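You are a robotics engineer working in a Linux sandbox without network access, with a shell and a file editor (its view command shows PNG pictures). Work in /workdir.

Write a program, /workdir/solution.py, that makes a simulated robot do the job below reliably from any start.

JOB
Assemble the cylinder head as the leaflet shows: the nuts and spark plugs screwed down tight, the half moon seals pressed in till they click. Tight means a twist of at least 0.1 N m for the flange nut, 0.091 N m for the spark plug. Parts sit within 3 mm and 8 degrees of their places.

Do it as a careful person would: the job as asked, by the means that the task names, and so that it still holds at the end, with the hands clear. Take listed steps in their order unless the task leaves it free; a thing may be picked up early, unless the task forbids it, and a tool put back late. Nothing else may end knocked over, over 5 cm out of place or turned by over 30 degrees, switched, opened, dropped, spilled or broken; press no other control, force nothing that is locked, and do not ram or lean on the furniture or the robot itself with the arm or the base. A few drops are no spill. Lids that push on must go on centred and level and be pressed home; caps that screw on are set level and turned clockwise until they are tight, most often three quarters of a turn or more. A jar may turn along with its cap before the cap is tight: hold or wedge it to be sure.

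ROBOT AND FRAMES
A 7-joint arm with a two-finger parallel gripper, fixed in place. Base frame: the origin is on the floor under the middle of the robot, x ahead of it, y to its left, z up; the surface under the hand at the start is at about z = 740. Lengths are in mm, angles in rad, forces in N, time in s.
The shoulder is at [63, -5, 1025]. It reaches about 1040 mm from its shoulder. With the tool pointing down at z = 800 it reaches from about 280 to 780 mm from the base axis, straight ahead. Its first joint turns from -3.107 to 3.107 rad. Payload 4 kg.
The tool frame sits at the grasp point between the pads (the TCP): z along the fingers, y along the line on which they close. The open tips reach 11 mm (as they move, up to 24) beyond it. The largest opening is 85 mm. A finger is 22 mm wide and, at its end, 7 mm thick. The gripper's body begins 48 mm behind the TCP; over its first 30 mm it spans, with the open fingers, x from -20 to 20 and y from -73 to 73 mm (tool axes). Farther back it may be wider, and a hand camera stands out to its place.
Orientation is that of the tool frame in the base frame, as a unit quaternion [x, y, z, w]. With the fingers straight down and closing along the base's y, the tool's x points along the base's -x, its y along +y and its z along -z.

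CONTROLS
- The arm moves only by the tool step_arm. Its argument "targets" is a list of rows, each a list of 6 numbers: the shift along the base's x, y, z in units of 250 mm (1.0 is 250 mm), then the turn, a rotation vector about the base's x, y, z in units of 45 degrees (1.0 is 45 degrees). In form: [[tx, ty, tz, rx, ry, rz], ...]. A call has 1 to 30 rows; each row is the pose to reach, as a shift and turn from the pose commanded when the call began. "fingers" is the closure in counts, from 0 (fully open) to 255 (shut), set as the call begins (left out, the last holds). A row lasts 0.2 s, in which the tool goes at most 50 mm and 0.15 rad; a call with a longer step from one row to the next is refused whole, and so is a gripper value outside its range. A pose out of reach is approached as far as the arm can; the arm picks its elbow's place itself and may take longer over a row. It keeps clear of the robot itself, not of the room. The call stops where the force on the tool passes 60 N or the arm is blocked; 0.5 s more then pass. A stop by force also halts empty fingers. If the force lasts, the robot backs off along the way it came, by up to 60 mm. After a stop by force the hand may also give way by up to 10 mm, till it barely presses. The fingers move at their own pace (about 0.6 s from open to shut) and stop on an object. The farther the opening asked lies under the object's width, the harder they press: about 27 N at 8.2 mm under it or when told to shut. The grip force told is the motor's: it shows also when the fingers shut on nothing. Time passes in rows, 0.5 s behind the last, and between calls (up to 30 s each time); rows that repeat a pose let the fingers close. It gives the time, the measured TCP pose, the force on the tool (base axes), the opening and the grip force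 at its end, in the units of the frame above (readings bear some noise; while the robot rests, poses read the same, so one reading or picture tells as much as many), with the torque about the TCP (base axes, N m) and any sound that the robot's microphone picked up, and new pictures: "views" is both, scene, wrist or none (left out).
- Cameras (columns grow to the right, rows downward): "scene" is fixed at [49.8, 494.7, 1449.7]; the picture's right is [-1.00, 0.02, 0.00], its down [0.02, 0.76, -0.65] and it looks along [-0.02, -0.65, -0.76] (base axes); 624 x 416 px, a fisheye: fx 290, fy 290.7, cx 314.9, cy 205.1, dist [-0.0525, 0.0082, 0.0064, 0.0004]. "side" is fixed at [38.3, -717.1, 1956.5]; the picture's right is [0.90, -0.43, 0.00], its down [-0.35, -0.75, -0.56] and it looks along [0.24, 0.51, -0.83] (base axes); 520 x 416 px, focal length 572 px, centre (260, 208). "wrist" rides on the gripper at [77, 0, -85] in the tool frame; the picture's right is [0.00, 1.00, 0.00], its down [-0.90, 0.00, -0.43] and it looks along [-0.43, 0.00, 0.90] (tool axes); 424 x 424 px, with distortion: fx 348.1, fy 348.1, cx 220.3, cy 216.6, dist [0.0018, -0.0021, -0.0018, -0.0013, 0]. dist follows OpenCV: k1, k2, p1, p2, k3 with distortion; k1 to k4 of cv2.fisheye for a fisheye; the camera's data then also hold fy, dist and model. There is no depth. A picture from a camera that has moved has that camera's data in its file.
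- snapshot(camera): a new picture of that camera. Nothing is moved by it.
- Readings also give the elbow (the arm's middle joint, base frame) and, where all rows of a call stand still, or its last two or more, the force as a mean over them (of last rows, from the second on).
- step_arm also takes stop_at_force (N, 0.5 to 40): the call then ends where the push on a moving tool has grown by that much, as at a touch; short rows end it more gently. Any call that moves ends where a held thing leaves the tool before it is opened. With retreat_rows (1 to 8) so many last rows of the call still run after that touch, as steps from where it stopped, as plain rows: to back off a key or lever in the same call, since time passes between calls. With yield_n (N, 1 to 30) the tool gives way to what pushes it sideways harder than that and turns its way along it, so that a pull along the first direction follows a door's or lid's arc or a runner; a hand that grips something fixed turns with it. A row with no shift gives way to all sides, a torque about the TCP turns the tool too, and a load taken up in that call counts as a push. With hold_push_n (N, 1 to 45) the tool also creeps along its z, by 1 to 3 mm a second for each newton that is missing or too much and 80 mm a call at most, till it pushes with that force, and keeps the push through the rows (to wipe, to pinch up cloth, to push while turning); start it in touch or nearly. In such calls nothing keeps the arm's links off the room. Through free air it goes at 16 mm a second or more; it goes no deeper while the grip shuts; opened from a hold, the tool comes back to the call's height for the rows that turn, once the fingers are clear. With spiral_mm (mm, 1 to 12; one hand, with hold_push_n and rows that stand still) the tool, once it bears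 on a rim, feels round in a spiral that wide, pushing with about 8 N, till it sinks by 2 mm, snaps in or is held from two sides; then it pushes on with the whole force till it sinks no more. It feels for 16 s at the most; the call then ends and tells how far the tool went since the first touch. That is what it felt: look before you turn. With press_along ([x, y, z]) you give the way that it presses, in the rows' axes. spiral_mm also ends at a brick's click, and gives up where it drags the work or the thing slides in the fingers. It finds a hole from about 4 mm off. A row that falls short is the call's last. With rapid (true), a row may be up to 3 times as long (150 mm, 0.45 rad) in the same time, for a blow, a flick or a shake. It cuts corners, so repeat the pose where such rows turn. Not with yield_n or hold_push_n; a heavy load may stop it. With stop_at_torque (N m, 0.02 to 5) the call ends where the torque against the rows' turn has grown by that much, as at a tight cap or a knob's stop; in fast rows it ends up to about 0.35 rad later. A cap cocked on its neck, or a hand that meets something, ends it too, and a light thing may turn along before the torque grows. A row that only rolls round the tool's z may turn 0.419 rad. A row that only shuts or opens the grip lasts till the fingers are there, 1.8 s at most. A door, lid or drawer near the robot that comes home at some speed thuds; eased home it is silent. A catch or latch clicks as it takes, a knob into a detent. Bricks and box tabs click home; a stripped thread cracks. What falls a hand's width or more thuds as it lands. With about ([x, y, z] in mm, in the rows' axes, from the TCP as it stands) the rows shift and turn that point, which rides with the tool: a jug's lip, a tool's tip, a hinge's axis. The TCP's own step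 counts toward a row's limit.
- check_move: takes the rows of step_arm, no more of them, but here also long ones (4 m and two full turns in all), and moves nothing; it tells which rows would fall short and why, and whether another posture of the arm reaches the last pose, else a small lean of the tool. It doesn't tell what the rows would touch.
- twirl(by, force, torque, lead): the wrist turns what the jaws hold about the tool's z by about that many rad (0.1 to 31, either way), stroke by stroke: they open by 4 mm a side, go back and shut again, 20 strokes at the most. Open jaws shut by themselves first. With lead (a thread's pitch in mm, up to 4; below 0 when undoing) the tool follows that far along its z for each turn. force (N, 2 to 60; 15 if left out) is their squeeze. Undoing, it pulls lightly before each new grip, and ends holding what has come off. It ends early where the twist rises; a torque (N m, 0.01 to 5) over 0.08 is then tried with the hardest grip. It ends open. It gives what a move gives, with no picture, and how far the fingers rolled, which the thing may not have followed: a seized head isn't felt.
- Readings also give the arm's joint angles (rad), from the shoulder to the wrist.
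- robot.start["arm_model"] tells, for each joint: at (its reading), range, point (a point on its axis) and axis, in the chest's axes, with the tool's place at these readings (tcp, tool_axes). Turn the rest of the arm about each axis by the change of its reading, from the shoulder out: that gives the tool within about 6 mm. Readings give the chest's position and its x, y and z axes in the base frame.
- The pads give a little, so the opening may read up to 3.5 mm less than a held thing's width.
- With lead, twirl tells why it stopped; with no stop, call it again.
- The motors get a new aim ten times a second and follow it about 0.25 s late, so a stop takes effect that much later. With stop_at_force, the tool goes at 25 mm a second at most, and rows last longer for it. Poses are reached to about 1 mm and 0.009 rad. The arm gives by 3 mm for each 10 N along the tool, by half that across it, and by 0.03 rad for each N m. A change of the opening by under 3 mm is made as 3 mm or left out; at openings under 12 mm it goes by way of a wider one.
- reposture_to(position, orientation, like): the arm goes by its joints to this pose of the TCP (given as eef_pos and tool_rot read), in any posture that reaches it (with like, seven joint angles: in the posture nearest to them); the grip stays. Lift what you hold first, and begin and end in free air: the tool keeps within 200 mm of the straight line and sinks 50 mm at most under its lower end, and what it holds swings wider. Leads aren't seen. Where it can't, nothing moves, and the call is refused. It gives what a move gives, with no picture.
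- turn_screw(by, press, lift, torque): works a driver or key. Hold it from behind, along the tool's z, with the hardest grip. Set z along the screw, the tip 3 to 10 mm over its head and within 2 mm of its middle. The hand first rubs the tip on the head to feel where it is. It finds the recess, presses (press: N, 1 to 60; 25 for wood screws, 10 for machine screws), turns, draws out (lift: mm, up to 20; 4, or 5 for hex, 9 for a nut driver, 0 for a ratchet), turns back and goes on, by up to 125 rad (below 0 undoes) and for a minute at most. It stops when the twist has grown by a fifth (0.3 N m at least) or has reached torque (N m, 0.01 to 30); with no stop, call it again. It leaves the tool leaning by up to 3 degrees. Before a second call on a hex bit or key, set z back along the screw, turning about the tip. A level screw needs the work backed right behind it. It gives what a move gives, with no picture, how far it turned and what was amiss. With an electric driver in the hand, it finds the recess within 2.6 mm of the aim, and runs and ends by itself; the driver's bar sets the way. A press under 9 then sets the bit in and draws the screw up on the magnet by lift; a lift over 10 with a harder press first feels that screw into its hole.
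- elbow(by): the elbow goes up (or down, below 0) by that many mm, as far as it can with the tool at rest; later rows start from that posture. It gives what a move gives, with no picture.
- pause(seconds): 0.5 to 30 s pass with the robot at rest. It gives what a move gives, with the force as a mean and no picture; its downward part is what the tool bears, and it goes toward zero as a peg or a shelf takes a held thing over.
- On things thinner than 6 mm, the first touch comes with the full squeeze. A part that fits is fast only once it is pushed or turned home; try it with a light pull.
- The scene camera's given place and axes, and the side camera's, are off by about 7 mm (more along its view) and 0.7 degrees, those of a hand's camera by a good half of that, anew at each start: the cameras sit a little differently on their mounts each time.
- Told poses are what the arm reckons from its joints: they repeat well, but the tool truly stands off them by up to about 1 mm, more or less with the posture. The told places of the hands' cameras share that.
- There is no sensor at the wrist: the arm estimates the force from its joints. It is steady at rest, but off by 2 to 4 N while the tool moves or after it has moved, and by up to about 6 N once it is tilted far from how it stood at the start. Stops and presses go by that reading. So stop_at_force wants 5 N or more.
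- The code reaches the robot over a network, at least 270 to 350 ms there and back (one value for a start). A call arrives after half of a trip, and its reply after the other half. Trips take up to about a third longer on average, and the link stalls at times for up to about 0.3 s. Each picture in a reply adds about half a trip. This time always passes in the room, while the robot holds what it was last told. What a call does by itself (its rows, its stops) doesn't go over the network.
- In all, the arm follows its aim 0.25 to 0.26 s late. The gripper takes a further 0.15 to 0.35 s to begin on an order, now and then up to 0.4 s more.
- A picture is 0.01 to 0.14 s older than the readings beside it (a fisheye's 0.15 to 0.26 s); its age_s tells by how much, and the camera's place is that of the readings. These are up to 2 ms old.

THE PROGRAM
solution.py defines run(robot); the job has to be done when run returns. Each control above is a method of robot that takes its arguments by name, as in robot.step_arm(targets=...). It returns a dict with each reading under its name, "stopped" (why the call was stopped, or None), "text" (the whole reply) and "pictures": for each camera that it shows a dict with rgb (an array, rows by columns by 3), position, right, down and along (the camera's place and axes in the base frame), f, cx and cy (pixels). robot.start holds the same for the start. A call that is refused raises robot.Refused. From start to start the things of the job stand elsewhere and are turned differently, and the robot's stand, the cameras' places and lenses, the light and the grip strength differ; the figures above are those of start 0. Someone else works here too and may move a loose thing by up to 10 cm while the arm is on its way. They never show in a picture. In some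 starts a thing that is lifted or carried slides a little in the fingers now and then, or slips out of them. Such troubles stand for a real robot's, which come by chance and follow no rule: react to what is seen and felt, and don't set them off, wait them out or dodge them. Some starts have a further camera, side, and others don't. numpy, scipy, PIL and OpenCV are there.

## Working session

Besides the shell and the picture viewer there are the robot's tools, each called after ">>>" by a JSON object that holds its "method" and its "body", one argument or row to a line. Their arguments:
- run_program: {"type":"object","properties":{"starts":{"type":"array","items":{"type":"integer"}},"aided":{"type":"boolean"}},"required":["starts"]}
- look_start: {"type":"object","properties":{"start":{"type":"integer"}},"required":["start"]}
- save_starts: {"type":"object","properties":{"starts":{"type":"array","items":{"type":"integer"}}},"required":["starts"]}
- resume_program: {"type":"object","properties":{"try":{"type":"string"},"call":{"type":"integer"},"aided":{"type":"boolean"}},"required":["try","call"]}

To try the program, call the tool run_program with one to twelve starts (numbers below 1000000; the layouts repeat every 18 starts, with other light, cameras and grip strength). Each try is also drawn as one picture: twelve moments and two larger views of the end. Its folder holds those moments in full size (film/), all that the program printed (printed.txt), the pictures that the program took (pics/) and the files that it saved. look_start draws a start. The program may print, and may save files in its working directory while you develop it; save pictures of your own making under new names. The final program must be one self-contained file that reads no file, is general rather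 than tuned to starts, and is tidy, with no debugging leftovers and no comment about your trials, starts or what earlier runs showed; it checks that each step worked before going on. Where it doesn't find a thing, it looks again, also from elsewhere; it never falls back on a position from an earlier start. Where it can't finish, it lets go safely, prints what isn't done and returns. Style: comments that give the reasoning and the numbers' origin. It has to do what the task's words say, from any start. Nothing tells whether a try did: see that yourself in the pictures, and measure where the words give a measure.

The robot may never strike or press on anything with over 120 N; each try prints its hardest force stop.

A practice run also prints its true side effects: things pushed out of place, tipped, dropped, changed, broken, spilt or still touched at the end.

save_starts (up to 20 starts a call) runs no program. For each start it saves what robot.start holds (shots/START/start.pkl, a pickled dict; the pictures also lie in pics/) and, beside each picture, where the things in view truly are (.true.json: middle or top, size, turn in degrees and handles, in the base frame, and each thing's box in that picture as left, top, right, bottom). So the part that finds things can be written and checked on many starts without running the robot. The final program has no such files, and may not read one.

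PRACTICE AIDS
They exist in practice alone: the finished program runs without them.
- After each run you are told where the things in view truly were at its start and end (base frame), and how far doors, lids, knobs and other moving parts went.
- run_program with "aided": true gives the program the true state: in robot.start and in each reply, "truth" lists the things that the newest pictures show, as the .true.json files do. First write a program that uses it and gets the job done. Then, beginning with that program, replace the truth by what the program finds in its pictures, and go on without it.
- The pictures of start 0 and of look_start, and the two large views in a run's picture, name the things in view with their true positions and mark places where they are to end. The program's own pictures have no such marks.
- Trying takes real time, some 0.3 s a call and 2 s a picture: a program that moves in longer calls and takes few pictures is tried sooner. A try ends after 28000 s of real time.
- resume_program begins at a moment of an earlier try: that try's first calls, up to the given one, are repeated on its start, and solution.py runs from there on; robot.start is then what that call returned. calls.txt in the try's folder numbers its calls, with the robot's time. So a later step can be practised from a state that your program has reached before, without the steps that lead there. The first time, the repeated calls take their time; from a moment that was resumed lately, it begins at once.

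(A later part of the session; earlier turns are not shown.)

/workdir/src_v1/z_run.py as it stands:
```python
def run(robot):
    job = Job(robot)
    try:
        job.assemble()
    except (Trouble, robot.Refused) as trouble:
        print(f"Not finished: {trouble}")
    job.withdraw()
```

```bash
cd /workdir && sed -n 1,400p src/g_job.py
```

```text
# ---------------------------------------------------------------- the job

# The leaflet's steps: each part and its seat in the head's frame.
STEPS = ([(TAPPET, pose((*p, FLOOR))) for p in BORES] + [(CAMSHAFT, pose(Z * RIM))]
         + [(CAP, pose((*p, RIM + 9))) for p in TOWERS] + [(NUT, pose((*p, RIM + 23.5))) for p in STUDS]
         + [(SEAL, pose((*p, RIM - 8.7))) for p in NOTCHES] + [(PLUG, pose((*p, BOSS_TOP + 21.5))) for p in BOSSES])
TIGHT = {NUT: 0.1, PLUG: 0.091}     # N m, from the task
LEAD = 1.25                         # the pitch of both threads
TRIES = 12                          # for each part
HIGH = TABLE + 320                  # the hand clears all that stands on the bench; the leaflet is 266 mm tall


def squeeze(grip):
    """The opening to ask for: 8.2 mm under a part's width gives the full force."""
    return max(0, grip.width - 12)


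class Job:
    def __init__(self, robot):
        self.robot, self.arm = robot, Arm(robot)
        self.mount = Mount(self.arm.T, robot.start["pictures"]["wrist"])
        self.mishaps = Trouble, robot.Refused, ValueError       # the last from a picture with nothing in it to fit
        self.scene = self.planner = None
        self.before = None                  # the head's pose and its portraits, to tell later what is new on it
        self.held = self.grip = None        # the part in the jaws (in the tool frame) and how it was gripped
        self.as_seen = None                 # where the camera last saw that part, in the tool frame
        self.lost = None                    # a part that has gone astray, where it last was
        self.fallen = set()                 # the kinds of part of which one has fallen over the head
        self.failed = []                    # tool poses in which a grip went wrong
        self.searches = 0                   # how many of the wide searches have been made for the present part

    # ------------------------------------------------------------ moving and looking

    def drive(self, path, **options):
        """Follows a path. Only a move that is meant to end at a touch may stop early."""
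        done = self.arm.follow(path, **options)
        self.check_hold()
        if not done and "stop_at_force" not in options:
            raise Trouble(f"the arm stopped: {self.arm.stopped or 'out of reach'}")

    def check_hold(self):
        """Empty jaws go on shutting to the width they were asked for."""
        if self.held and (self.arm.width < squeeze(self.grip) + 1.5 or "left the tool" in self.arm.stopped):
            self.lost, self.held = Thing(self.held.shape, self.arm.T @ self.held.T), None
            raise Trouble(f"the {self.lost.shape.name} slipped out of the jaws")

    def slide(self, T, step=25.0, **options):
        self.drive(line_path(self.arm.T, T, step), **options)

    def feel(self, start, end, force, step=4.0):
        """Goes slowly along the line from start to end, till something pushes back with the force."""
        self.drive(line_path(start, end, step), stop_at_force=force)

    def go(self, T, opening=None, **options):
        """Goes to T by a free way, setting the jaws on the way."""
        if opening is not None:
            options["fingers"] = counts(opening)
        self.unwind()
        self.drive(self.planner.route(self.arm, T, max(self.arm.width, opening or 0), self.held), **options)

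    def unwind(self, anyway=False):
        """The arm places its elbow itself, and with the upper arm upright the first and third joints can wind up
        against each other. Well before one meets its end, the arm takes its usual posture again, high up."""
        bearing = to_polar(self.arm.T)[0]
        if anyway or max(abs(self.arm.joints[2]), abs(self.arm.joints[0] - bearing)) > 1.45:
            self.arm.rise(HIGH + 50)
            T = from_polar([np.clip(bearing, -1, 1), 500, HIGH + 50, 0, 0, 0])
            if self.arm.T[2, 3] > HIGH - 20:
                self.arm.note(self.robot.reposture_to(position=T[:3, 3].tolist(), like=posture(T).tolist(),
                                                      orientation=Rotation.from_matrix(T[:3, :3]).as_quat().tolist()))
            self.check_hold()

    def jaws(self, width, **options):
        self.arm.stand(1, fingers=counts(width), **options)

    def picture(self):
        """The picture that came with the last move."""
        return View(self.arm.reply["pictures"]["wrist"], self.arm.T, self.arm.width, self.mount)

    def look(self, target, distance, but=(), turn_by=0.0):
        """Two pictures of a point from different sides."""
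        opening = None if self.held else STROKE
        poses = self.planner.vantages(target, distance, opening or self.arm.width, self.held, but, turn_by)
        views = []
        for T in sorted(poses, key=lambda T: norm(rotvec(inv(self.arm.T) @ T))):
            self.go(T, opening, views="wrist")
            views.append(self.picture())
        return views

    def look_from_above(self, T, over=HIGH):
        """A picture from T, or from as near to it as the arm gets, by a way so high that no map is needed."""
        options = {} if self.held else {"fingers": 0}
        self.unwind()
        path = [P for leg in self.arm.legs(T, over, 44) for P in leg]
        if not self.arm.follow(path, rest=1, views="wrist", **options):
            self.check_hold()
            self.arm.follow([self.arm.T], views="wrist")
        self.check_hold()
        return self.picture()

    def sweep(self, azimuths, radius, distance, pitch):
        """Pictures of a ring of the bench round the robot, beginning at the nearer end."""
        if radius < 450:        # further round, the folded arm would meet the cameras' mast
            azimuths = azimuths - max(0, azimuths.max() - np.pi / 2) - min(0, azimuths.min() + np.pi / 2)
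        azimuths = sorted(azimuths, reverse=bool(azimuth(self.arm.T[:3, 3]) > azimuths.mean()))
        targets = [np.array([*SHOULDER[:2], TABLE]) + radius * rot(Z * a)[:, 0] for a in azimuths]
        return [self.look_from_above(looking(self.mount, p, distance, azimuth(p) + np.pi, pitch)) for p in targets]

    def portray(self, head):
        """Four pictures of the head from different places and sides."""
        bearing = azimuth(head[:3, 3])
        left = np.sign(head[:3, 0] @ rot(Z * bearing)[:, 1])
        poses = [looking(self.mount, apply(head, (x * left, -20, 85)), 290, bearing + rad(180 + yaw), rad(pitch))
                 for x, yaw, pitch in ((60, 100, 0), (70, 0, -18), (-70, 0, 8), (-60, -100, 0))]
        return [self.look_from_above(T, 0) for T in poses]

    def survey(self):
        """Maps the bench from a near ring of pictures and a far ring round the head. The head's portraits also
        tell how the camera truly sits on the hand."""
        self.unwind(anyway=True)
        views = self.sweep(rad([90, 54, 18, -18, -54, -90]), 370, 450, rad(-10))
        self.mount.learn_wood(views)
        fit = find_head(Plan(views))
        if not fit or fit.match < 0.45:     # a wrong place reaches 0.37
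            views += self.sweep(rad([-70, -42, -14, 14, 42, 70]), 600, 440, rad(-20))
            fit = find_head(Plan(views))
        if not fit:
            raise Trouble("the cylinder head is not in sight")
        views += self.sweep(azimuth(fit.T[:3, 3]) + rad([-56, -28, 0, 28, 56]), 670, 440, rad(-24))
        portraits = self.portray(fit.T)
        head = calibrate(fit.T, portraits)
        self.scene = Scene(Plan(views), Thing(HEAD, head))
        if not self.scene.find_leaflet():
            views += self.sweep(azimuth(head[:3, 3]) + rad([-36, -12, 12, 36]), 760, 500, rad(-15))
            self.scene = Scene(Plan(views), Thing(HEAD, head))
            self.scene.find_leaflet()
        self.planner = Planner(self.scene, self.mount)
        self.scene.take_stock(views + portraits)
        self.before = head, portraits

    def seek_head(self, head):
        """Finds the head again after it has been moved, by up to 100 mm."""
        p = head[:3, 3] + Z * 60
        views = [self.look_from_above(looking(self.mount, p, 420, azimuth(p) + yaw, rad(-10)))
                 for yaw in rad([130, 230])]
        fit = locate(HEAD, views, [levelled(head, TABLE)], 130, 0.8, 4)
        if not fit or fit.match < 0.35:
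            raise Trouble("the cylinder head is lost")
        return fit.T

    def fit_head(self, views, hidden):
        """The head in these pictures, which the fitted parts and the hidden solids partly cover. The search
        reaches past the spacing of its parallel edges, in case it has been pushed a little."""
        T, blockers = levelled(self.scene.head.T, TABLE), solids(self.scene.assembly()[1:]) + hidden
        fit = Fit(HEAD, T, views, STANDING, (6, 4, 2, 2), blockers)
        pushed = locate(HEAD, views, [T], 16, 0.06, 2, blockers=blockers)
        return pushed if pushed and pushed.match > fit.match + 0.03 else fit

    def measure_head(self, shape, seat, tried=0):
        """Two pictures of a seat, from other sides each time it is tried. They bring the head's pose up to date."""
        head = self.scene.head
        for attempt in range(tried, tried + 3):
            views = self.look(apply(head.T, seat[:3, 3] + Z * 15), 240, turn_by=rad(10 * attempt))
            fit = self.fit_head(views, [(shape.body, head.T @ seat)])
            if fit.match > 0.4:
                head.T = fit.T
                return views
            head.T = self.seek_head(head.T)
        raise Trouble("the cylinder head could not be measured")

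    # ------------------------------------------------------------ finding a part

    def find(self, shape):
        """A part of this shape, measured from close by. The credible ones on the map come first, then what the
        wide searches turn up, and last the doubtful ones."""
        scene = self.scene
        if self.lost:
            lost, self.lost, self.searches = self.lost, None, 0
            if not self.search_near(lost) and scene.head_gap(lost.at) < 150:
                self.search_head(lost.shape)
        for _ in range(25):
            part = scene.likeliest(shape)
            if self.searches < 2 and (part is None or scene.credit(part, shape) < CREDIBLE):
                self.searches += 1
                if not self.search_bench(shape):
                    self.search_head(shape)
                continue
            if part is None:
                break
            known = list(scene.loose)
            found = self.look_closely(part)
            if found and found.shape is shape:
                return found
            # Someone may have moved it, unless these pictures have shown where to.
            if not found and (part.checked or part.merit > CLEAR) and not scene.stray(part) and (
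                    sum(t.shape is part.shape for t in scene.loose) < sum(t.shape is part.shape for t in known)):
                self.search_near(part)
        raise Stuck(f"no {shape.name} is to be found")

    def search_near(self, lost):
        """Looks round the last place of a part that has been moved or has fallen. True if it turns up."""
        self.scene.losses.append(lost.at)
        return self.scene.seek(lost.shape, self.look(np.array([*lost.at[:2], TABLE + 10]), 340, turn_by=rad(15)))

    def search_head(self, shape):
        """Takes the head's portraits again and looks closely where something new lies on it or beside it."""
        views = self.portray(self.scene.head.T)
        self.scene.seek(shape, views)
        for mark in self.scene.changes(shape, *self.before, views):
            if self.look_closely(mark):
                break

    def look_closely(self, part):
        return self.scene.review(self.look(part.at, 170 + part.shape.body.radius, [part]), part)

    def search_bench(self, shape):
        """Looks over the whole bench again, each time from other places. True if a part of that shape turns up."""
        side = (-1) ** self.searches
        bearing = azimuth(self.scene.head.at) + rad(6 * side)
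        return self.scene.seek(shape, self.sweep(bearing + rad([-64, -32, 0, 32, 64]), 360, 400, rad(8 * side - 12))
                               + self.sweep(bearing + rad([-52, -26, 0, 26, 52]), 620, 400, rad(-10 * side - 25)))

    # ------------------------------------------------------------ getting a part

    def fetch(self, shape, seat):
        """Ends with a part in the jaws, held so that it can go on its seat. A part that is out of easy reach,
        hemmed in or lying wrong is first put down elsewhere, upright, in up to five steps."""
        def usable(grip):
            return not any(norm(grip.T[:3, 3] - T[:3, 3]) < 8 and norm(rotvec(inv(T) @ grip.T)) < 0.3
                           for T in self.failed)

        def righting(grip):     # a turn of 45 degrees tips a part on to its next side
            tilt = self.planner.laying(shape, grip).tilt
            return usable(grip) and tilt < max(angle(part.T[:3, 2], Z) - rad(45), rad(7))

        for step in range(6):
            part = self.find(shape)
            grip = self.planner.direct(part, seat, usable)
            if grip:
                return self.pick(part, grip)
            # The first step may just bring the part into the open. Each later one has to right it; where that
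            # won't go, or it stands upright already, its place is at fault.
            upright = part.T[2, 2] > 0.99
            grip = self.planner.restaging(part, righting) if step and not upright else None
            if upright or step and not grip:
                self.planner.shunned.append(part.at)
            grip = grip or self.planner.restaging(part, usable)
            if grip:
                self.pick(part, grip, square=False)
                self.put_down()
            else:
                self.failed = []
                self.drag(part)
        raise Trouble(f"a {shape.name} won't stand upright")

    def drag(self, part):
        """Slides a hemmed-in part into the open; the finger tips hold better on it than it does on the metal."""
        way = self.planner.dragging(part)
        if not way:
            self.scene.refuted.append(part.at)      # the others first
            raise Trouble(f"a {part.shape.name} lies where the hand can't get at it")
        T, shift = way
        self.go(backed(T, HOVER), 0)
        self.feel(backed(T, HOVER), backed(T, -5), 6)
        start = self.arm.T          # the push takes a second to build up
        self.drive([start] * 6 + line_path(start, shifted(start, shift), 3), hold_push_n=8)
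        self.slide(backed(self.arm.T, HOVER), 15)
        part.T = shifted(part.T, shift)

    def reach_for(self, part, grip):
        """Brings the open jaws round a part, after a last look that it is still there."""
        shape, T = part.shape, grip.T
        self.go(backed(T, HOVER), grip.opening, views="wrist")
        view = self.picture()
        blockers = in_the_way(solids(self.scene.things([part])), [view], part.at, shape.body.radius)
        check = Fit(shape, part.T, [view], [3, 3, 0.3, 0.01, 0.01, 0.1], (6, 4, 2, 2), blockers)
        if check.seen > 25 and (check.match < 0.22 or norm(check.T[:3, 3] - part.at) > 3):
            raise Trouble(f"the {shape.name} is no longer where it was")
        self.feel(backed(T, HOVER), T, 8, 5)
        if norm(self.arm.T[:3, 3] - T[:3, 3]) > 2.5:
            self.failed.append(T)
            raise Trouble(f"the fingers met something on the way to the {shape.name}")

    def pick(self, part, grip, square=True):
        """Takes a part and lifts it. If it has to lie square in the jaws, they must stop at its width: the pads
        give by up to 3.5 mm, and a nut may be caught by its flange or its corners."""
        shape = part.shape
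        self.reach_for(part, grip)
        self.jaws(squeeze(grip), views="wrist")
        excess = self.arm.width - grip.width
        if self.arm.width < squeeze(grip) + 1.5 or square and not -4.5 < excess < (4.5 if shape is NUT else 2):
            self.failed.append(grip.T)
            self.jaws(grip.opening)
            raise Trouble(f"the jaws did not shut on the {shape.name} as they should")
        # The jaws centre the part and square it up; across them it stays where the arm met it.
        short = apply(inv(self.arm.T), grip.T[:3, 3]) * [1, 0, 1]
        self.held, self.grip = Thing(shape, shifted(grip.g, short)), grip
        self.scene.loose = [thing for thing in self.scene.loose if thing is not part]
        self.as_seen = self.in_hand(self.held.T, [0]).T
        self.slide(shifted(self.arm.T, Z * 30), 10)

    def in_hand(self, g, drops):
        """Where the camera sees the held part in the tool frame; it is sought at g and so many mm lower."""
        view = self.picture()
        across = 0.25 if view.tool[2, 2] < -0.99 else 2         # a part slides the way its weight pulls
        fits = [Fit(self.held.shape, shifted(view.tool @ g, -Z * drop), [view], [across, 0.3, 4, 0.01, 0.03, 0.01],
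                    (6, 4, 2, 2), axes=view.tool[:3, :3]) for drop in drops]
        best = max(fits, key=lambda fit: fit.match + 0.03 * (fit is fits[0]))
        return Thing(self.held.shape, inv(view.tool) @ best.T, best.match)

    def allow_for_sliding(self):
        """Compares the held part with how it was last seen; that way the model's own errors drop out."""
        seen = self.in_hand(self.as_seen, [0, 3, 6])
        slide = (seen.at - self.as_seen[:3, 3]) * [1, 0, 1]
        if seen.merit > CLEAR and norm(slide) > 0.9:
            self.held.T, self.as_seen = shifted(self.held.T, slide), seen.T

    def put_down(self):
        """Lays the held part on a free spot."""
        for _ in range(3):
            T = self.planner.putting_down(self.held.shape, self.grip._replace(g=self.held.T), self.arm.T[:3, 3])
            if T is None:
                break
            self.go(shifted(T, Z * 25))
            self.feel(shifted(T, Z * 25), shifted(T, -Z * 20), 7)
            part = Thing(self.held.shape, self.arm.T @ self.held.T, 2)
            if self.arm.stopped and self.arm.T[2, 3] < T[2, 3] + 8:
                self.release()
                return self.scene.loose.append(part)
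            self.planner.shunned.append(part.at)    # something lies there that was not seen, or the bench ends
        raise Trouble(f"there is no room to put the {self.held.shape.name} down")

    def release(self):
        self.held = None
        self.jaws(self.grip.opening)
        self.slide(backed(self.arm.T, HOVER), 15)

    # ------------------------------------------------------------ fitting a part

    def carry_to(self, seat):
        """Brings the held part over its seat, clear of the studs, and checks there that the head has not been
        moved and whether the part has slid. Returns the tool pose that has the part on its seat."""
        shape, head = self.held.shape, self.scene.head
        for attempt in range(3):
            _, turned = self.planner.placing(shape, seat, self.grip)
            if turned is None:
                raise Trouble(f"the hand can't get to the {shape.name}'s place")
            rise = STUD_TOP + 20 - shape.body.lowest(seat)
            self.go(shifted(head.T @ turned @ inv(self.held.T), Z * rise), views="wrist")
            self.allow_for_sliding()
            view = self.picture()
            check = self.fit_head([view], [(shape.body, view.tool @ self.held.T)])
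            # One picture places the seat to 2 mm or so.
            moved = norm(apply(check.T, seat[:3, 3]) - apply(head.T, seat[:3, 3]))
            if check.match > 0.35 and moved < 2.5 + 2 * attempt:
                return head.T @ turned @ inv(self.held.T)
            self.measure_head(shape, seat)
        raise Trouble("the cylinder head could not be measured")

    def set_in(self, seat):
        """Lowers the held part on to its seat, or on to the start of its thread."""
        shape = self.held.shape
        entry = HANDLING[shape].entry
        # Heights over the seat: where the way down ends, and under which the part has gone in. The arm gives
        # by 2 mm under the force of a touch, so the way ends that much below where it is to stop.
        goal, caught = {NUT: (entry - 3, entry + 2.5), PLUG: (2, entry - 3), SEAL: (-3, 8),
                        CAMSHAFT: (-3, 4)}.get(shape, (-2.5, entry - 5))
        for _ in range(3):
            T = self.carry_to(seat)
            slid = max(0, (T @ self.grip.g)[2, 3] - (T @ self.held.T)[2, 3])
            start, end = shifted(T, Z * (entry + 8)), shifted(T, Z * (goal - slid))
            self.slide(start, 5, rest=1, stop_at_force=12)
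            self.feel(start, end, 9 if shape is CAMSHAFT else 6, 3)
            # A nut sinks by only 2 mm where it is centred on its stud, too little to tell by its height.
            if shape is NUT or shape in (TAPPET, CAP, PLUG) and self.arm.T[2, 3] > T[2, 3] + caught:
                self.arm.stand(3, hold_push_n=8, spiral_mm=3, press_along=[0, 0, -1])
                self.check_hold()
            if shape is SEAL and self.arm.T[2, 3] < T[2, 3] + entry - 4:
                self.feel(self.arm.T, end, 15, 2)       # wedged in, it stays when it is let go
            height = self.arm.T[2, 3] - T[2, 3]
            if shape is NUT and goal - slid - 2 < height < caught:      # the stud tells where it sits in the jaws
                self.held.T = shifted(self.held.T, Z * (height - entry))
                return
            if shape is not NUT and height < caught:
                return
            self.slide(shifted(self.arm.T, Z * (entry + 15 - min(height, 0))), 10)
            self.measure_head(shape, seat)
        raise Trouble(f"the {shape.name} won't go into its place")

    def screw_down(self, shape, seat, found):
        """Turns a nut or a plug till the twist rises; True if it did. found is its pose in the head's frame if it
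        has been let go. The first try asks for half as much again as the task, for the doubt in the arm's
        reading; a later one for a quarter more, in case the pads slipped on the plug's ceramic."""
        head = self.scene.head
        if self.held:
            g, self.held = self.held.T, None
        else:
            part = Thing(shape, head.T @ levelled(pose(seat[:3, 3], found[:3, :3]), found[2, 3]))
            _, self.grip = cheapest([(grip.cost, grip) for grip in fitting_grips(part)],
                                    lambda grip: self.planner.effort(grip.T, grip))
```

```bash
cd /workdir && sed -n 400,900p src/g_job.py; cat src/z_run.py
```

```text
                                    lambda grip: self.planner.effort(grip.T, grip))
            if not self.grip:
                raise Trouble(f"the hand can't get at the {shape.name}")
            self.reach_for(part, self.grip)
            g = self.grip.g
        while True:
            # The hand follows the thread whether the part does or not, so it is let go 3 mm past the seat at most.
            left = (self.arm.T @ g)[2, 3] - (head.T @ seat)[2, 3] + 3
            self.arm.note(self.robot.twirl(by=float(np.clip(2 * np.pi * left / LEAD, 3, 31)), lead=LEAD,
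                                           torque=TIGHT[shape] * (1.5 if found is None else 1.25)))
            sunk = left - ((self.arm.T @ g)[2, 3] - (head.T @ seat)[2, 3] + 3)
            if self.arm.stopped or left - sunk < 1 or sunk < 0.5:
                break
            if g[2, 3] > self.grip.g[2, 3] + 1:         # it had slid in the jaws; now that it is on, take it deeper
                self.feel(self.arm.T, backed(self.arm.T, self.grip.g[2, 3] - g[2, 3]), 6, 2)
                g = self.grip.g
        # The jaws end 8 mm wider than what they held; that tells a nut from a bare stud.
        tight = "torque asked" in self.arm.stopped and self.arm.width > self.grip.width + 4
        if tight:       # a last nip, as far as the pads hold; the arm's reading of the twist may be 0.04 N m off
            self.arm.note(self.robot.twirl(by=0.5, lead=LEAD, torque=2 * TIGHT[shape]))
        self.slide(backed(self.arm.T, HOVER), 15)
        return tight

    def press_home(self, seat):
        """Presses a seal in with the shut fingers; True if it has clicked. A push fit takes up to 30 N, and the
        arm's reading of the force may be 4 N off."""
        if self.held:
            self.release()
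        H = self.scene.head.T
        T = min((tool_at(apply(H @ seat, Z * 8.7), side * H[:3, 0], -Z, 0) for side in SIDES), key=strain)
        self.go(backed(T, 20), 0)
        self.feel(backed(T, 20), backed(T, -4), 7, 3)
        self.arm.stand(12, hold_push_n=36)
        self.slide(backed(T, HOVER), 15)
        return "snap" in self.arm.heard or "click" in self.arm.heard

    def fasten(self, shape, seat, found):
        """Does what makes a part that is in its place fast there. True if the hand felt or heard it go home."""
        if shape is SEAL:
            return self.press_home(seat)
        if shape in TIGHT:
            return self.screw_down(shape, seat, found)
        if not self.held:       # it is stuck above its seat: take it out and set it in anew
            part = Thing(shape, self.scene.head.T @ found)
            grip = self.planner.direct(part, seat, lambda grip: True)
            if not grip:
                raise Trouble(f"the hand can't get at the {shape.name}")
            self.pick(part, grip)
            self.set_in(seat)
        bears = (self.arm.T @ self.held.T)[2, 3] < (self.scene.head.T @ seat)[2, 3] + 2
        self.release()
        return bears

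    def install(self, shape, seat):
        """Fits one part and checks it. After a mishap it goes on from wherever the part turns out to be."""
        placed, firm, found, self.searches = False, 0, None, 0      # firm: how often in a row it felt home
        for attempt in range(TRIES):
            try:
                if self.lost and self.scene.head_gap(self.lost.at) < 20:
                    self.fallen.add(self.lost.shape)
                if not placed and not self.held and shape in self.fallen:       # it may have dropped into this seat
                    found = self.scene.examine(self.measure_head(shape, seat, attempt), shape, seat)
                    placed = found is not None
                if not placed:
                    if not self.held:
                        self.fetch(shape, seat)
                    self.arm.heard = ""
                    self.set_in(seat)
                    placed, firm, found = True, 0, None
                if self.held or found is not None:
                    last, found = found, None
                    firm = firm + 1 if self.fasten(shape, seat, last) else 0
                found = self.scene.examine(self.measure_head(shape, seat, attempt), shape, seat)
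                if found is None:
                    placed, self.lost = False, self.lost or Thing(shape, self.scene.head.T @ seat)
                    raise Trouble(f"the {shape.name} has left its place")
                self.lost = None
                # The pictures tell a height to about 3 mm, so the hand has the first say. A part that needs no
                # fastening may also have dropped into its seat as it was let go.
                above = found[2, 3] - seat[2, 3]
                if above < 2 + 1.5 * firm if firm else above < 1 and shape in (TAPPET, CAMSHAFT, CAP):
                    return self.scene.fitted.append((shape, seat))
                print(f"The {shape.name} is not home yet.")
            except self.mishaps as trouble:
                print(f"Trying again: {trouble}.")
                self.recover()
        raise Stuck(f"the {shape.name} could not be fitted")

    def recover(self):
        """Draws the hand back, and lays down what it holds so that the next try begins afresh."""
        try:
            if self.held:
                self.slide(shifted(self.arm.T, Z * 30), 10)
                self.put_down()
            else:
                self.slide(backed(self.arm.T, 30), 15)
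        except self.mishaps as trouble:
            print(f"Trying again: {trouble}.")

    def insist(self, action):
        """Does something that moves no part, up to five times."""
        for _ in range(5):
            try:
                return action()
            except self.mishaps as trouble:
                print(f"Trying again: {trouble}.")
                self.arm.rise(HIGH)
        raise Stuck("the bench can't be made out")

    def assemble(self):
        self.insist(self.survey)
        for shape, seat in STEPS:
            if self.scene.fitted and self.scene.fitted[-1][0] is not shape:
                self.before = self.scene.head.T, self.insist(lambda: self.portray(self.scene.head.T))
            self.install(shape, seat)

    def withdraw(self):
        """Takes the hand up and clear. A part that is still held is lowered till it bears, and let go."""
        if self.held:
            down = shifted(self.arm.T, Z * (TABLE - self.arm.T[2, 3]))
            self.arm.follow(line_path(self.arm.T, down, 5), stop_at_force=7)
            self.jaws(self.grip.opening)
        self.arm.rise(HIGH)

    def left_to_do(self):
        done = len(self.scene.fitted) if self.scene else 0
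        names = collections.Counter(shape.name for shape, _ in STEPS[done:])
        return ", ".join(f"{count} x {name}" for name, count in names.items())


def run(robot):
    job = Job(robot)
    try:
        job.assemble()
        print("The cylinder head is assembled.")
    except Exception as trouble:        # whatever the cause, the hand lets go safely
        print(f"Not finished: {trouble}. Still to fit: {job.left_to_do()}.")
    job.withdraw()
```

>>> {"method": "run_program", "body": {
  "starts": [1026,1027,1028,1029,1030,1031]
}}

```text
start 1026: the program ran to its end; ended at 1825 s after 280 calls; force stops 0; side effects: none; picture: runs/054_start1026/film.png
truly, at the start (base frame, mm): cylinder head middle [389.0, 34.0, 803.0], turned 97.0 degrees; bucket tappet middle [406.0, 336.0, 761.0], turned -175.0 degrees; bucket tappet middle [404.0, 292.0, 761.0], turned -95.0 degrees; bucket tappet middle [475.0, 356.0, 761.0], turned -95.0 degrees; bucket tappet middle [451.0, 296.0, 761.0], turned 65.0 degrees; camshaft middle [450.0, -235.0, 781.0], turned 0.0 degrees; cam bearing cap middle [284.0, -329.0, 749.0], turned 0.0 degrees; cam bearing cap middle [532.0, -311.0, 758.0], turned -112.0 degrees; flange nut middle [456.0, -331.0, 754.0], turned -54.0 degrees; flange nut middle [577.0, -358.0, 754.0], turned -117.0 degrees; flange nut middle [373.0, -426.0, 745.0], turned -72.0 degrees; flange nut middle [541.0, -84.0, 745.0], turned 86.0 degrees; spark plug middle [335.0, 368.0, 782.0], turned -95.0 degrees; spark plug middle [329.0, 299.0, 782.0], turned -95.0 degrees; half moon seal middle [524.0, 219.0, 748.0], turned -94.0 degrees; half moon seal middle [581.0, 113.0, 749.0], turned 129.0 degrees
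truly, at the end (base frame, mm): cylinder head middle [389.0, 34.0, 803.0], turned 97.0 degrees; bucket tappet middle [371.0, -16.0, 813.0], turned 55.0 degrees; bucket tappet middle [377.0, -71.0, 813.0], turned 135.0 degrees; bucket tappet middle [354.0, 134.0, 813.0], turned -45.0 degrees; bucket tappet middle [360.0, 78.0, 813.0], turned 129.0 degrees; camshaft middle [365.0, 31.0, 838.0], turned 97.0 degrees; cam bearing cap middle [357.0, 106.0, 847.0], turned 97.0 degrees; cam bearing cap middle [374.0, -44.0, 847.0], turned -83.0 degrees; flange nut middle [382.0, 109.0, 862.0], turned -11.0 degrees; flange nut middle [399.0, -40.0, 862.0], turned -131.0 degrees; flange nut middle [349.0, -46.0, 862.0], turned -71.0 degrees; flange nut middle [332.0, 103.0, 862.0], turned 108.0 degrees; spark plug middle [458.0, -19.0, 827.0], turned -144.0 degrees; spark plug middle [444.0, 101.0, 827.0], turned -143.0 degrees; half moon seal middle [348.0, 181.0, 830.0], turned -83.0 degrees; half moon seal middle [383.0, -119.0, 830.0], turned -83.0 degrees
The cylinder head is assembled.

start 1027: the program ran to its end; ended at 1997 s after 331 calls; force stops 0; side effects: none; picture: runs/054_start1027/film.png
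truly, at the start (base frame, mm): cylinder head middle [542.0, -174.0, 803.0], turned -71.0 degrees; bucket tappet middle [534.0, 120.0, 761.0], turned -21.0 degrees; bucket tappet middle [515.0, 75.0, 761.0], turned -90.0 degrees; bucket tappet middle [580.0, 145.0, 761.0], turned -90.0 degrees; bucket tappet middle [580.0, 75.0, 761.0], turned -90.0 degrees; camshaft middle [550.0, -435.0, 781.0], turned 0.0 degrees; cam bearing cap middle [426.0, -555.0, 758.0], turned 162.0 degrees; cam bearing cap middle [693.0, -523.0, 756.0], turned -47.0 degrees; flange nut middle [590.0, -529.0, 754.0], turned 135.0 degrees; flange nut middle [386.0, -341.0, 745.0], turned -3.0 degrees; flange nut middle [470.0, -601.0, 747.0], turned -14.0 degrees; flange nut middle [505.0, -663.0, 745.0], turned -143.0 degrees; spark plug middle [440.0, 145.0, 782.0], turned -90.0 degrees; spark plug middle [440.0, 75.0, 782.0], turned -90.0 degrees; half moon seal middle [382.0, 57.0, 749.0], turned 11.0 degrees; half moon seal middle [634.0, 98.0, 758.0], turned 31.0 degrees
truly, at the end (base frame, mm): cylinder head middle [542.0, -174.0, 803.0], turned -71.0 degrees; bucket tappet middle [580.0, -211.0, 813.0], turned -99.0 degrees; bucket tappet middle [532.0, -68.0, 813.0], turned -176.0 degrees; bucket tappet middle [550.0, -122.0, 813.0], turned -172.0 degrees; bucket tappet middle [598.0, -264.0, 813.0], turned -171.0 degrees; camshaft middle [565.0, -165.0, 838.0], turned 109.0 degrees; cam bearing cap middle [589.0, -237.0, 847.0], turned 109.0 degrees; cam bearing cap middle [541.0, -95.0, 847.0], turned 110.0 degrees; flange nut middle [613.0, -229.0, 862.0], turned 122.0 degrees; flange nut middle [517.0, -103.0, 862.0], turned 3.0 degrees; flange nut middle [565.0, -87.0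, 862.0], turned -179.0 degrees; flange nut middle [565.0, -245.0, 862.0], turned -178.0 degrees; spark plug middle [503.0, -250.0, 827.0], turned -150.0 degrees; spark plug middle [464.0, -137.0, 827.0], turned -100.0 degrees; half moon seal middle [614.0, -309.0, 830.0], turned 109.0 degrees; half moon seal middle [516.0, -23.0, 830.0], turned 109.0 degrees
Trying again: the tappet slipped out of the jaws.
The cylinder head is assembled.

start 1028: the program ran to its end; ended at 1953 s after 308 calls; force stops 0; side effects: none; picture: runs/054_start1028/film.png
truly, at the start (base frame, mm): cylinder head middle [470.0, 350.0, 803.0], turned -83.0 degrees; bucket tappet middle [227.0, 559.0, 761.0], turned 41.0 degrees; bucket tappet middle [276.0, 523.0, 761.0], turned -45.0 degrees; bucket tappet middle [272.0, 619.0, 761.0], turned -45.0 degrees; bucket tappet middle [322.0, 569.0, 761.0], turned -45.0 degrees; camshaft middle [661.0, 187.0, 781.0], turned 45.0 degrees; cam bearing cap middle [738.0, -53.0, 749.0], turned 104.0 degrees; cam bearing cap middle [728.0, 46.0, 758.0], turned -73.0 degrees; flange nut middle [682.0, 119.0, 754.0], turned 134.0 degrees; flange nut middle [597.0, 13.0, 745.0], turned -170.0 degrees; flange nut middle [754.0, 204.0, 754.0], turned -124.0 degrees; flange nut middle [797.0, 3.0, 745.0], turned 76.0 degrees; spark plug middle [173.0, 520.0, 782.0], turned -45.0 degrees; spark plug middle [223.0, 470.0, 782.0], turned -45.0 degrees; half moon seal middle [169.0, 650.0, 749.0], turned 151.0 degrees; half moon seal middle [356.0, 741.0, 749.0], turned 175.0 degrees
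truly, at the end (base frame, mm): cylinder head middle [470.0, 350.0, 803.0], turned -83.0 degrees; bucket tappet middle [500.0, 306.0, 813.0], turned 66.0 degrees; bucket tappet middle [482.0, 455.0, 813.0], turned -9.0 degrees; bucket tappet middle [489.0, 399.0, 813.0], turned -19.0 degrees; bucket tappet middle [506.0, 250.0, 813.0], turned -18.0 degrees; camshaft middle [494.0, 352.0, 838.0], turned 97.0 degrees; cam bearing cap middle [503.0, 278.0, 847.0], turned -83.0 degrees; cam bearing cap middle [485.0, 427.0, 847.0], turned 97.0 degrees; flange nut middle [478.0, 275.0, 862.0], turned 170.0 degrees; flange nut middle [527.0, 281.0, 862.0], turned -132.0 degrees; flange nut middle [460.0, 424.0, 862.0], turned -69.0 degrees; flange nut middle [510.0, 430.0, 862.0], turned -133.0 degrees; spark plug middle [415.0, 283.0, 827.0], turned -81.0 degrees; spark plug middle [401.0, 402.0, 827.0], turned -86.0 degrees; half moon seal middle [476.0, 502.0, 830.0], turned 97.0 degrees; half moon seal middle [511.0, 202.0, 830.0], turned 97.0 degrees
Trying again: the flange nut is no longer where it was.
The cylinder head is assembled.

start 1029: the program ran to its end; ended at 1963 s after 318 calls; force stops 0; side effects: none; picture: runs/054_start1029/film.png
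truly, at the start (base frame, mm): cylinder head middle [410.0, -17.0, 803.0], turned -92.0 degrees; bucket tappet middle [405.0, 330.0, 761.0], turned 56.0 degrees; bucket tappet middle [415.0, 260.0, 761.0], turned -92.0 degrees; bucket tappet middle [481.0, 329.0, 761.0], turned -92.0 degrees; bucket tappet middle [468.0, 286.0, 761.0], turned -102.0 degrees; camshaft middle [450.0, -235.0, 781.0], turned 0.0 degrees; cam bearing cap middle [409.0, -447.0, 749.0], turned 140.0 degrees; cam bearing cap middle [396.0, -332.0, 758.0], turned -99.0 degrees; flange nut middle [495.0, -307.0, 754.0], turned 150.0 degrees; flange nut middle [543.0, 66.0, 745.0], turned -79.0 degrees; flange nut middle [338.0, -370.0, 754.0], turned -40.0 degrees; flange nut middle [533.0, -463.0, 745.0], turned -12.0 degrees; spark plug middle [342.0, 332.0, 782.0], turned -92.0 degrees; spark plug middle [340.0, 262.0, 782.0], turned -92.0 degrees; half moon seal middle [422.0, 199.0, 750.0], turned -178.0 degrees; half moon seal middle [275.0, 236.0, 749.0], turned 38.0 degrees
truly, at the end (base frame, mm): cylinder head middle [410.0, -17.0, 803.0], turned -92.0 degrees; bucket tappet middle [437.0, 85.0, 813.0], turned 96.0 degrees; bucket tappet middle [431.0, -121.0, 813.0], turned 143.0 degrees; bucket tappet middle [433.0, -65.0, 813.0], turned 145.0 degrees; bucket tappet middle [435.0, 29.0, 813.0], turned -52.0 degrees; camshaft middle [434.0, -18.0, 838.0], turned 88.0 degrees; cam bearing cap middle [432.0, -93.0, 847.0], turned 89.0 degrees; cam bearing cap middle [437.0, 57.0, 847.0], turned 88.0 degrees; flange nut middle [461.0, 56.0, 862.0], turned -140.0 degrees; flange nut middle [457.0, -94.0, 862.0], turned -140.0 degrees; flange nut middle [411.0, 58.0, 862.0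], turned 41.0 degrees; flange nut middle [407.0, -92.0, 862.0], turned -19.0 degrees; spark plug middle [346.0, -75.0, 827.0], turned -151.0 degrees; spark plug middle [350.0, 44.0, 827.0], turned -151.0 degrees; half moon seal middle [430.0, -169.0, 830.0], turned 88.0 degrees; half moon seal middle [439.0, 133.0, 830.0], turned -92.0 degrees
Trying again: the tappet is no longer where it was.
Trying again: the camshaft slipped out of the jaws.
Trying again: the bearing cap slipped out of the jaws.
The cylinder head is assembled.

start 1030: the program ran to its end; ended at 1842 s after 325 calls; force stops 0; side effects: none; picture: runs/054_start1030/film.png
truly, at the start (base frame, mm): cylinder head middle [410.0, -382.0, 803.0], turned 64.0 degrees; bucket tappet middle [600.0, -146.0, 761.0], turned -71.0 degrees; bucket tappet middle [555.0, -161.0, 761.0], turned -141.0 degrees; bucket tappet middle [647.0, -193.0, 761.0], turned 86.0 degrees; bucket tappet middle [595.0, -212.0, 761.0], turned -141.0 degrees; camshaft middle [223.0, -555.0, 781.0], turned -45.0 degrees; cam bearing cap middle [131.0, -407.0, 749.0], turned 161.0 degrees; cam bearing cap middle [-33.0, -604.0, 749.0], turned -147.0 degrees; flange nut middle [129.0, -607.0, 754.0], turned -30.0 degrees; flange nut middle [257.0, -687.0, 754.0], turned -1.0 degrees; flange nut middle [245.0, -790.0, 745.0], turned 83.0 degrees; flange nut middle [40.0, -709.0, 745.0], turned 69.0 degrees; spark plug middle [562.0, -59.0, 782.0], turned -141.0 degrees; spark plug middle [508.0, -103.0, 782.0], turned -141.0 degrees; half moon seal middle [458.0, -79.0, 749.0], turned -139.0 degrees; half moon seal middle [750.0, -193.0, 750.0], turned 153.0 degrees
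truly, at the end (base frame, mm): cylinder head middle [410.0, -382.0, 803.0], turned 64.0 degrees; bucket tappet middle [342.0, -464.0, 813.0], turned -172.0 degrees; bucket tappet middle [408.0, -330.0, 813.0], turned 117.0 degrees; bucket tappet middle [433.0, -279.0, 813.0], turned -8.0 degrees; bucket tappet middle [368.0, -414.0, 813.0], turned 118.0 degrees; camshaft middle [388.0, -372.0, 838.0], turned 64.0 degrees; cam bearing cap middle [421.0, -304.0, 847.0], turned -116.0 degrees; cam bearing cap middle [355.0, -439.0, 847.0], turned -116.0 degrees; flange nut middle [377.0, -450.0, 862.0], turned -41.0 degrees; flange nut middle [443.0, -316.0, 862.0], turned 18.0 degrees; flange nut middle [333.0, -428.0, 862.0], turned -165.0 degrees; flange nut middle [398.0, -294.0, 862.0], turned 76.0 degrees; spark plug middle [562.0, -59.0, 782.0], turned -141.0 degrees; spark plug middle [508.0, -103.0, 782.0], turned -141.0 degrees; half moon seal middle [322.0, -508.0, 830.0], turned -116.0 degrees; half moon seal middle [750.0, -193.0, 750.0], turned 153.0 degrees
Trying again: the tappet slipped out of the jaws.
The bearing cap is not home yet.
Trying again: the bearing cap slipped out of the jaws.
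Not finished: no half moon seal is to be found. Still to fit: 1 x half moon seal, 2 x spark plug.

start 1031: the program ran to its end; ended at 1923 s after 298 calls; force stops 0; side effects: none; picture: runs/054_start1031/film.png
truly, at the start (base frame, mm): cylinder head middle [358.0, -60.0, 803.0], turned -97.0 degrees; bucket tappet middle [365.0, 245.0, 761.0], turned -90.0 degrees; bucket tappet middle [370.0, 191.0, 761.0], turned 26.0 degrees; bucket tappet middle [430.0, 245.0, 761.0], turned -90.0 degrees; bucket tappet middle [430.0, 175.0, 761.0], turned -90.0 degrees; camshaft middle [400.0, -335.0, 781.0], turned 0.0 degrees; cam bearing cap middle [290.0, -569.0, 749.0], turned 7.0 degrees; cam bearing cap middle [494.0, -424.0, 758.0], turned -30.0 degrees; flange nut middle [435.0, -431.0, 754.0], turned 78.0 degrees; flange nut middle [512.0, -175.0, 745.0], turned -156.0 degrees; flange nut middle [553.0, -513.0, 745.0], turned -66.0 degrees; flange nut middle [407.0, -551.0, 745.0], turned -136.0 degrees; spark plug middle [290.0, 245.0, 782.0], turned -90.0 degrees; spark plug middle [290.0, 175.0, 782.0], turned -90.0 degrees; half moon seal middle [216.0, 234.0, 749.0], turned 180.0 degrees; half moon seal middle [570.0, 147.0, 749.0], turned -15.0 degrees
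truly, at the end (base frame, mm): cylinder head middle [358.0, -60.0, 803.0], turned -97.0 degrees; bucket tappet middle [376.0, -110.0, 813.0], turned 136.0 degrees; bucket tappet middle [369.0, -166.0, 813.0], turned -101.0 degrees; bucket tappet middle [395.0, 39.0, 813.0], turned -42.0 degrees; bucket tappet middle [388.0, -16.0, 813.0], turned -26.0 degrees; camshaft middle [382.0, -63.0, 838.0], turned 83.0 degrees; cam bearing cap middle [372.0, -137.0, 847.0], turned -98.0 degrees; cam bearing cap middle [391.0, 12.0, 847.0], turned 82.0 degrees; flange nut middle [367.0, 14.0, 862.0], turned 136.0 degrees; flange nut middle [348.0, -134.0, 862.0], turned -147.0 degrees; flange nut middle [397.0, -141.0, 862.0], turned -85.0 degrees; flange nut middle [416.0, 8.0, 862.0], turned -86.0 degrees; spark plug middle [289.0, -112.0, 827.0], turned 174.0 degrees; spark plug middle [304.0, 7.0, 827.0], turned -127.0 degrees; half moon seal middle [401.0, 87.0, 830.0], turned 82.0 degrees; half moon seal middle [363.0, -213.0, 830.0], turned 83.0 degrees
The cylinder head is assembled.
```

```bash
cd /workdir; cat runs/054_start1030/printed.txt; tail -70 runs/054_start1030/calls.txt | cut -c1-200; ls runs/054_start1030/pics | tail -50; cat tmp/sh.py
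```

```text
Trying again: the tappet slipped out of the jaws.
The bearing cap is not home yet.
Trying again: the bearing cap slipped out of the jaws.
Not finished: no half moon seal is to be found. Still to fit: 1 x half moon seal, 2 x spark plug.
256 1528.3 s twirl
257 1567.0 s twirl
258 1578.9 s twirl
259 1580.3 s step_arm
260 1582.7 s step_arm
261 1587.2 s step_arm
262 1591.2 s step_arm
263 1595.2 s step_arm
264 1597.8 s step_arm
265 1601.7 s step_arm
266 1607.0 s step_arm
267 1610.8 s step_arm
268 1615.2 s step_arm
269 1621.8 s step_arm
270 1624.6 s step_arm
271 1626.2 s step_arm
272 1627.9 s step_arm
273 1635.0 s step_arm
274 1636.5 s step_arm
275 1639.5 s step_arm
276 1642.5 s step_arm
277 1644.1 s step_arm
278 1646.0 s step_arm
279 1647.4 s step_arm
280 1648.7 s step_arm
281 1651.5 s step_arm
282 1654.8 s step_arm
283 1656.4 s step_arm
284 1658.5 s step_arm
285 1662.2 s step_arm
286 1667.1 s step_arm
287 1672.6 s step_arm
288 1674.1 s step_arm
289 1698.3 s step_arm
290 1702.7 s step_arm
291 1711.5 s step_arm
292 1715.2 s step_arm
293 1720.7 s step_arm
294 1723.5 s step_arm
295 1726.3 s step_arm
296 1729.2 s step_arm
297 1731.8 s step_arm
298 1735.2 s step_arm
299 1736.8 s step_arm
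300 1743.5 s reposture_to
301 1746.4 s step_arm
302 1749.4 s step_arm
303 1752.5 s step_arm
304 1755.5 s step_arm
305 1760.9 s step_arm
306 1765.0 s step_arm
307 1767.5 s step_arm
308 1771.5 s step_arm
309 1776.3 s step_arm
310 1779.6 s step_arm
311 1782.8 s step_arm
312 1786.1 s step_arm
313 1789.4 s step_arm
314 1792.6 s step_arm
315 1795.5 s step_arm
316 1798.3 s step_arm
317 1801.1 s step_arm
318 1804.1 s step_arm
319 1811.8 s step_arm
320 1815.8 s step_arm
321 1818.3 s step_arm
322 1822.2 s step_arm
323 1829.0 s step_arm
324 1833.4 s step_arm
325 1841.7 s step_arm
352_wrist.json
352_wrist.png
356_wrist.json
356_wrist.png
357_wrist.json
357_wrist.png
358_wrist.json
358_wrist.png
359_wrist.json
359_wrist.png
360_wrist.json
360_wrist.png
361_wrist.json
361_wrist.png
362_wrist.json
362_wrist.png
363_wrist.json
363_wrist.png
364_wrist.json
364_wrist.png
365_wrist.json
365_wrist.png
366_wrist.json
366_wrist.png
367_wrist.json
367_wrist.png
368_wrist.json
368_wrist.png
369_wrist.json
369_wrist.png
370_wrist.json
370_wrist.png
371_wrist.json
371_wrist.png
372_wrist.json
372_wrist.png
373_wrist.json
373_wrist.png
374_wrist.json
374_wrist.png
375_wrist.json
375_wrist.png
376_wrist.json
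376_wrist.png
377_wrist.json
377_wrist.png
378_wrist.json
378_wrist.png
379_wrist.json
379_wrist.png
import sys,glob,cv2,numpy as np
run,a,b=sys.argv[1],int(sys.argv[2]),int(sys.argv[3])
fs=[f for f in sorted(glob.glob(f'runs/{run}/pics/*_wrist.png')) if a<=int(f.split('/')[-1][:3])<=b]
ims=[]
for f in fs:
    im=cv2.resize(cv2.imread(f),(320,320),interpolation=cv2.INTER_AREA); cv2.putText(im,f.split('/')[-1][:3],(4,16),0,.55,(0,0,255),2); ims.append(im)
while len(ims)%5: ims.append(np.zeros_like(ims[0]))
cv2.imwrite('tmp/a.png',np.vstack([np.hstack(ims[i:i+5]) for i in range(0,len(ims),5)]))
```

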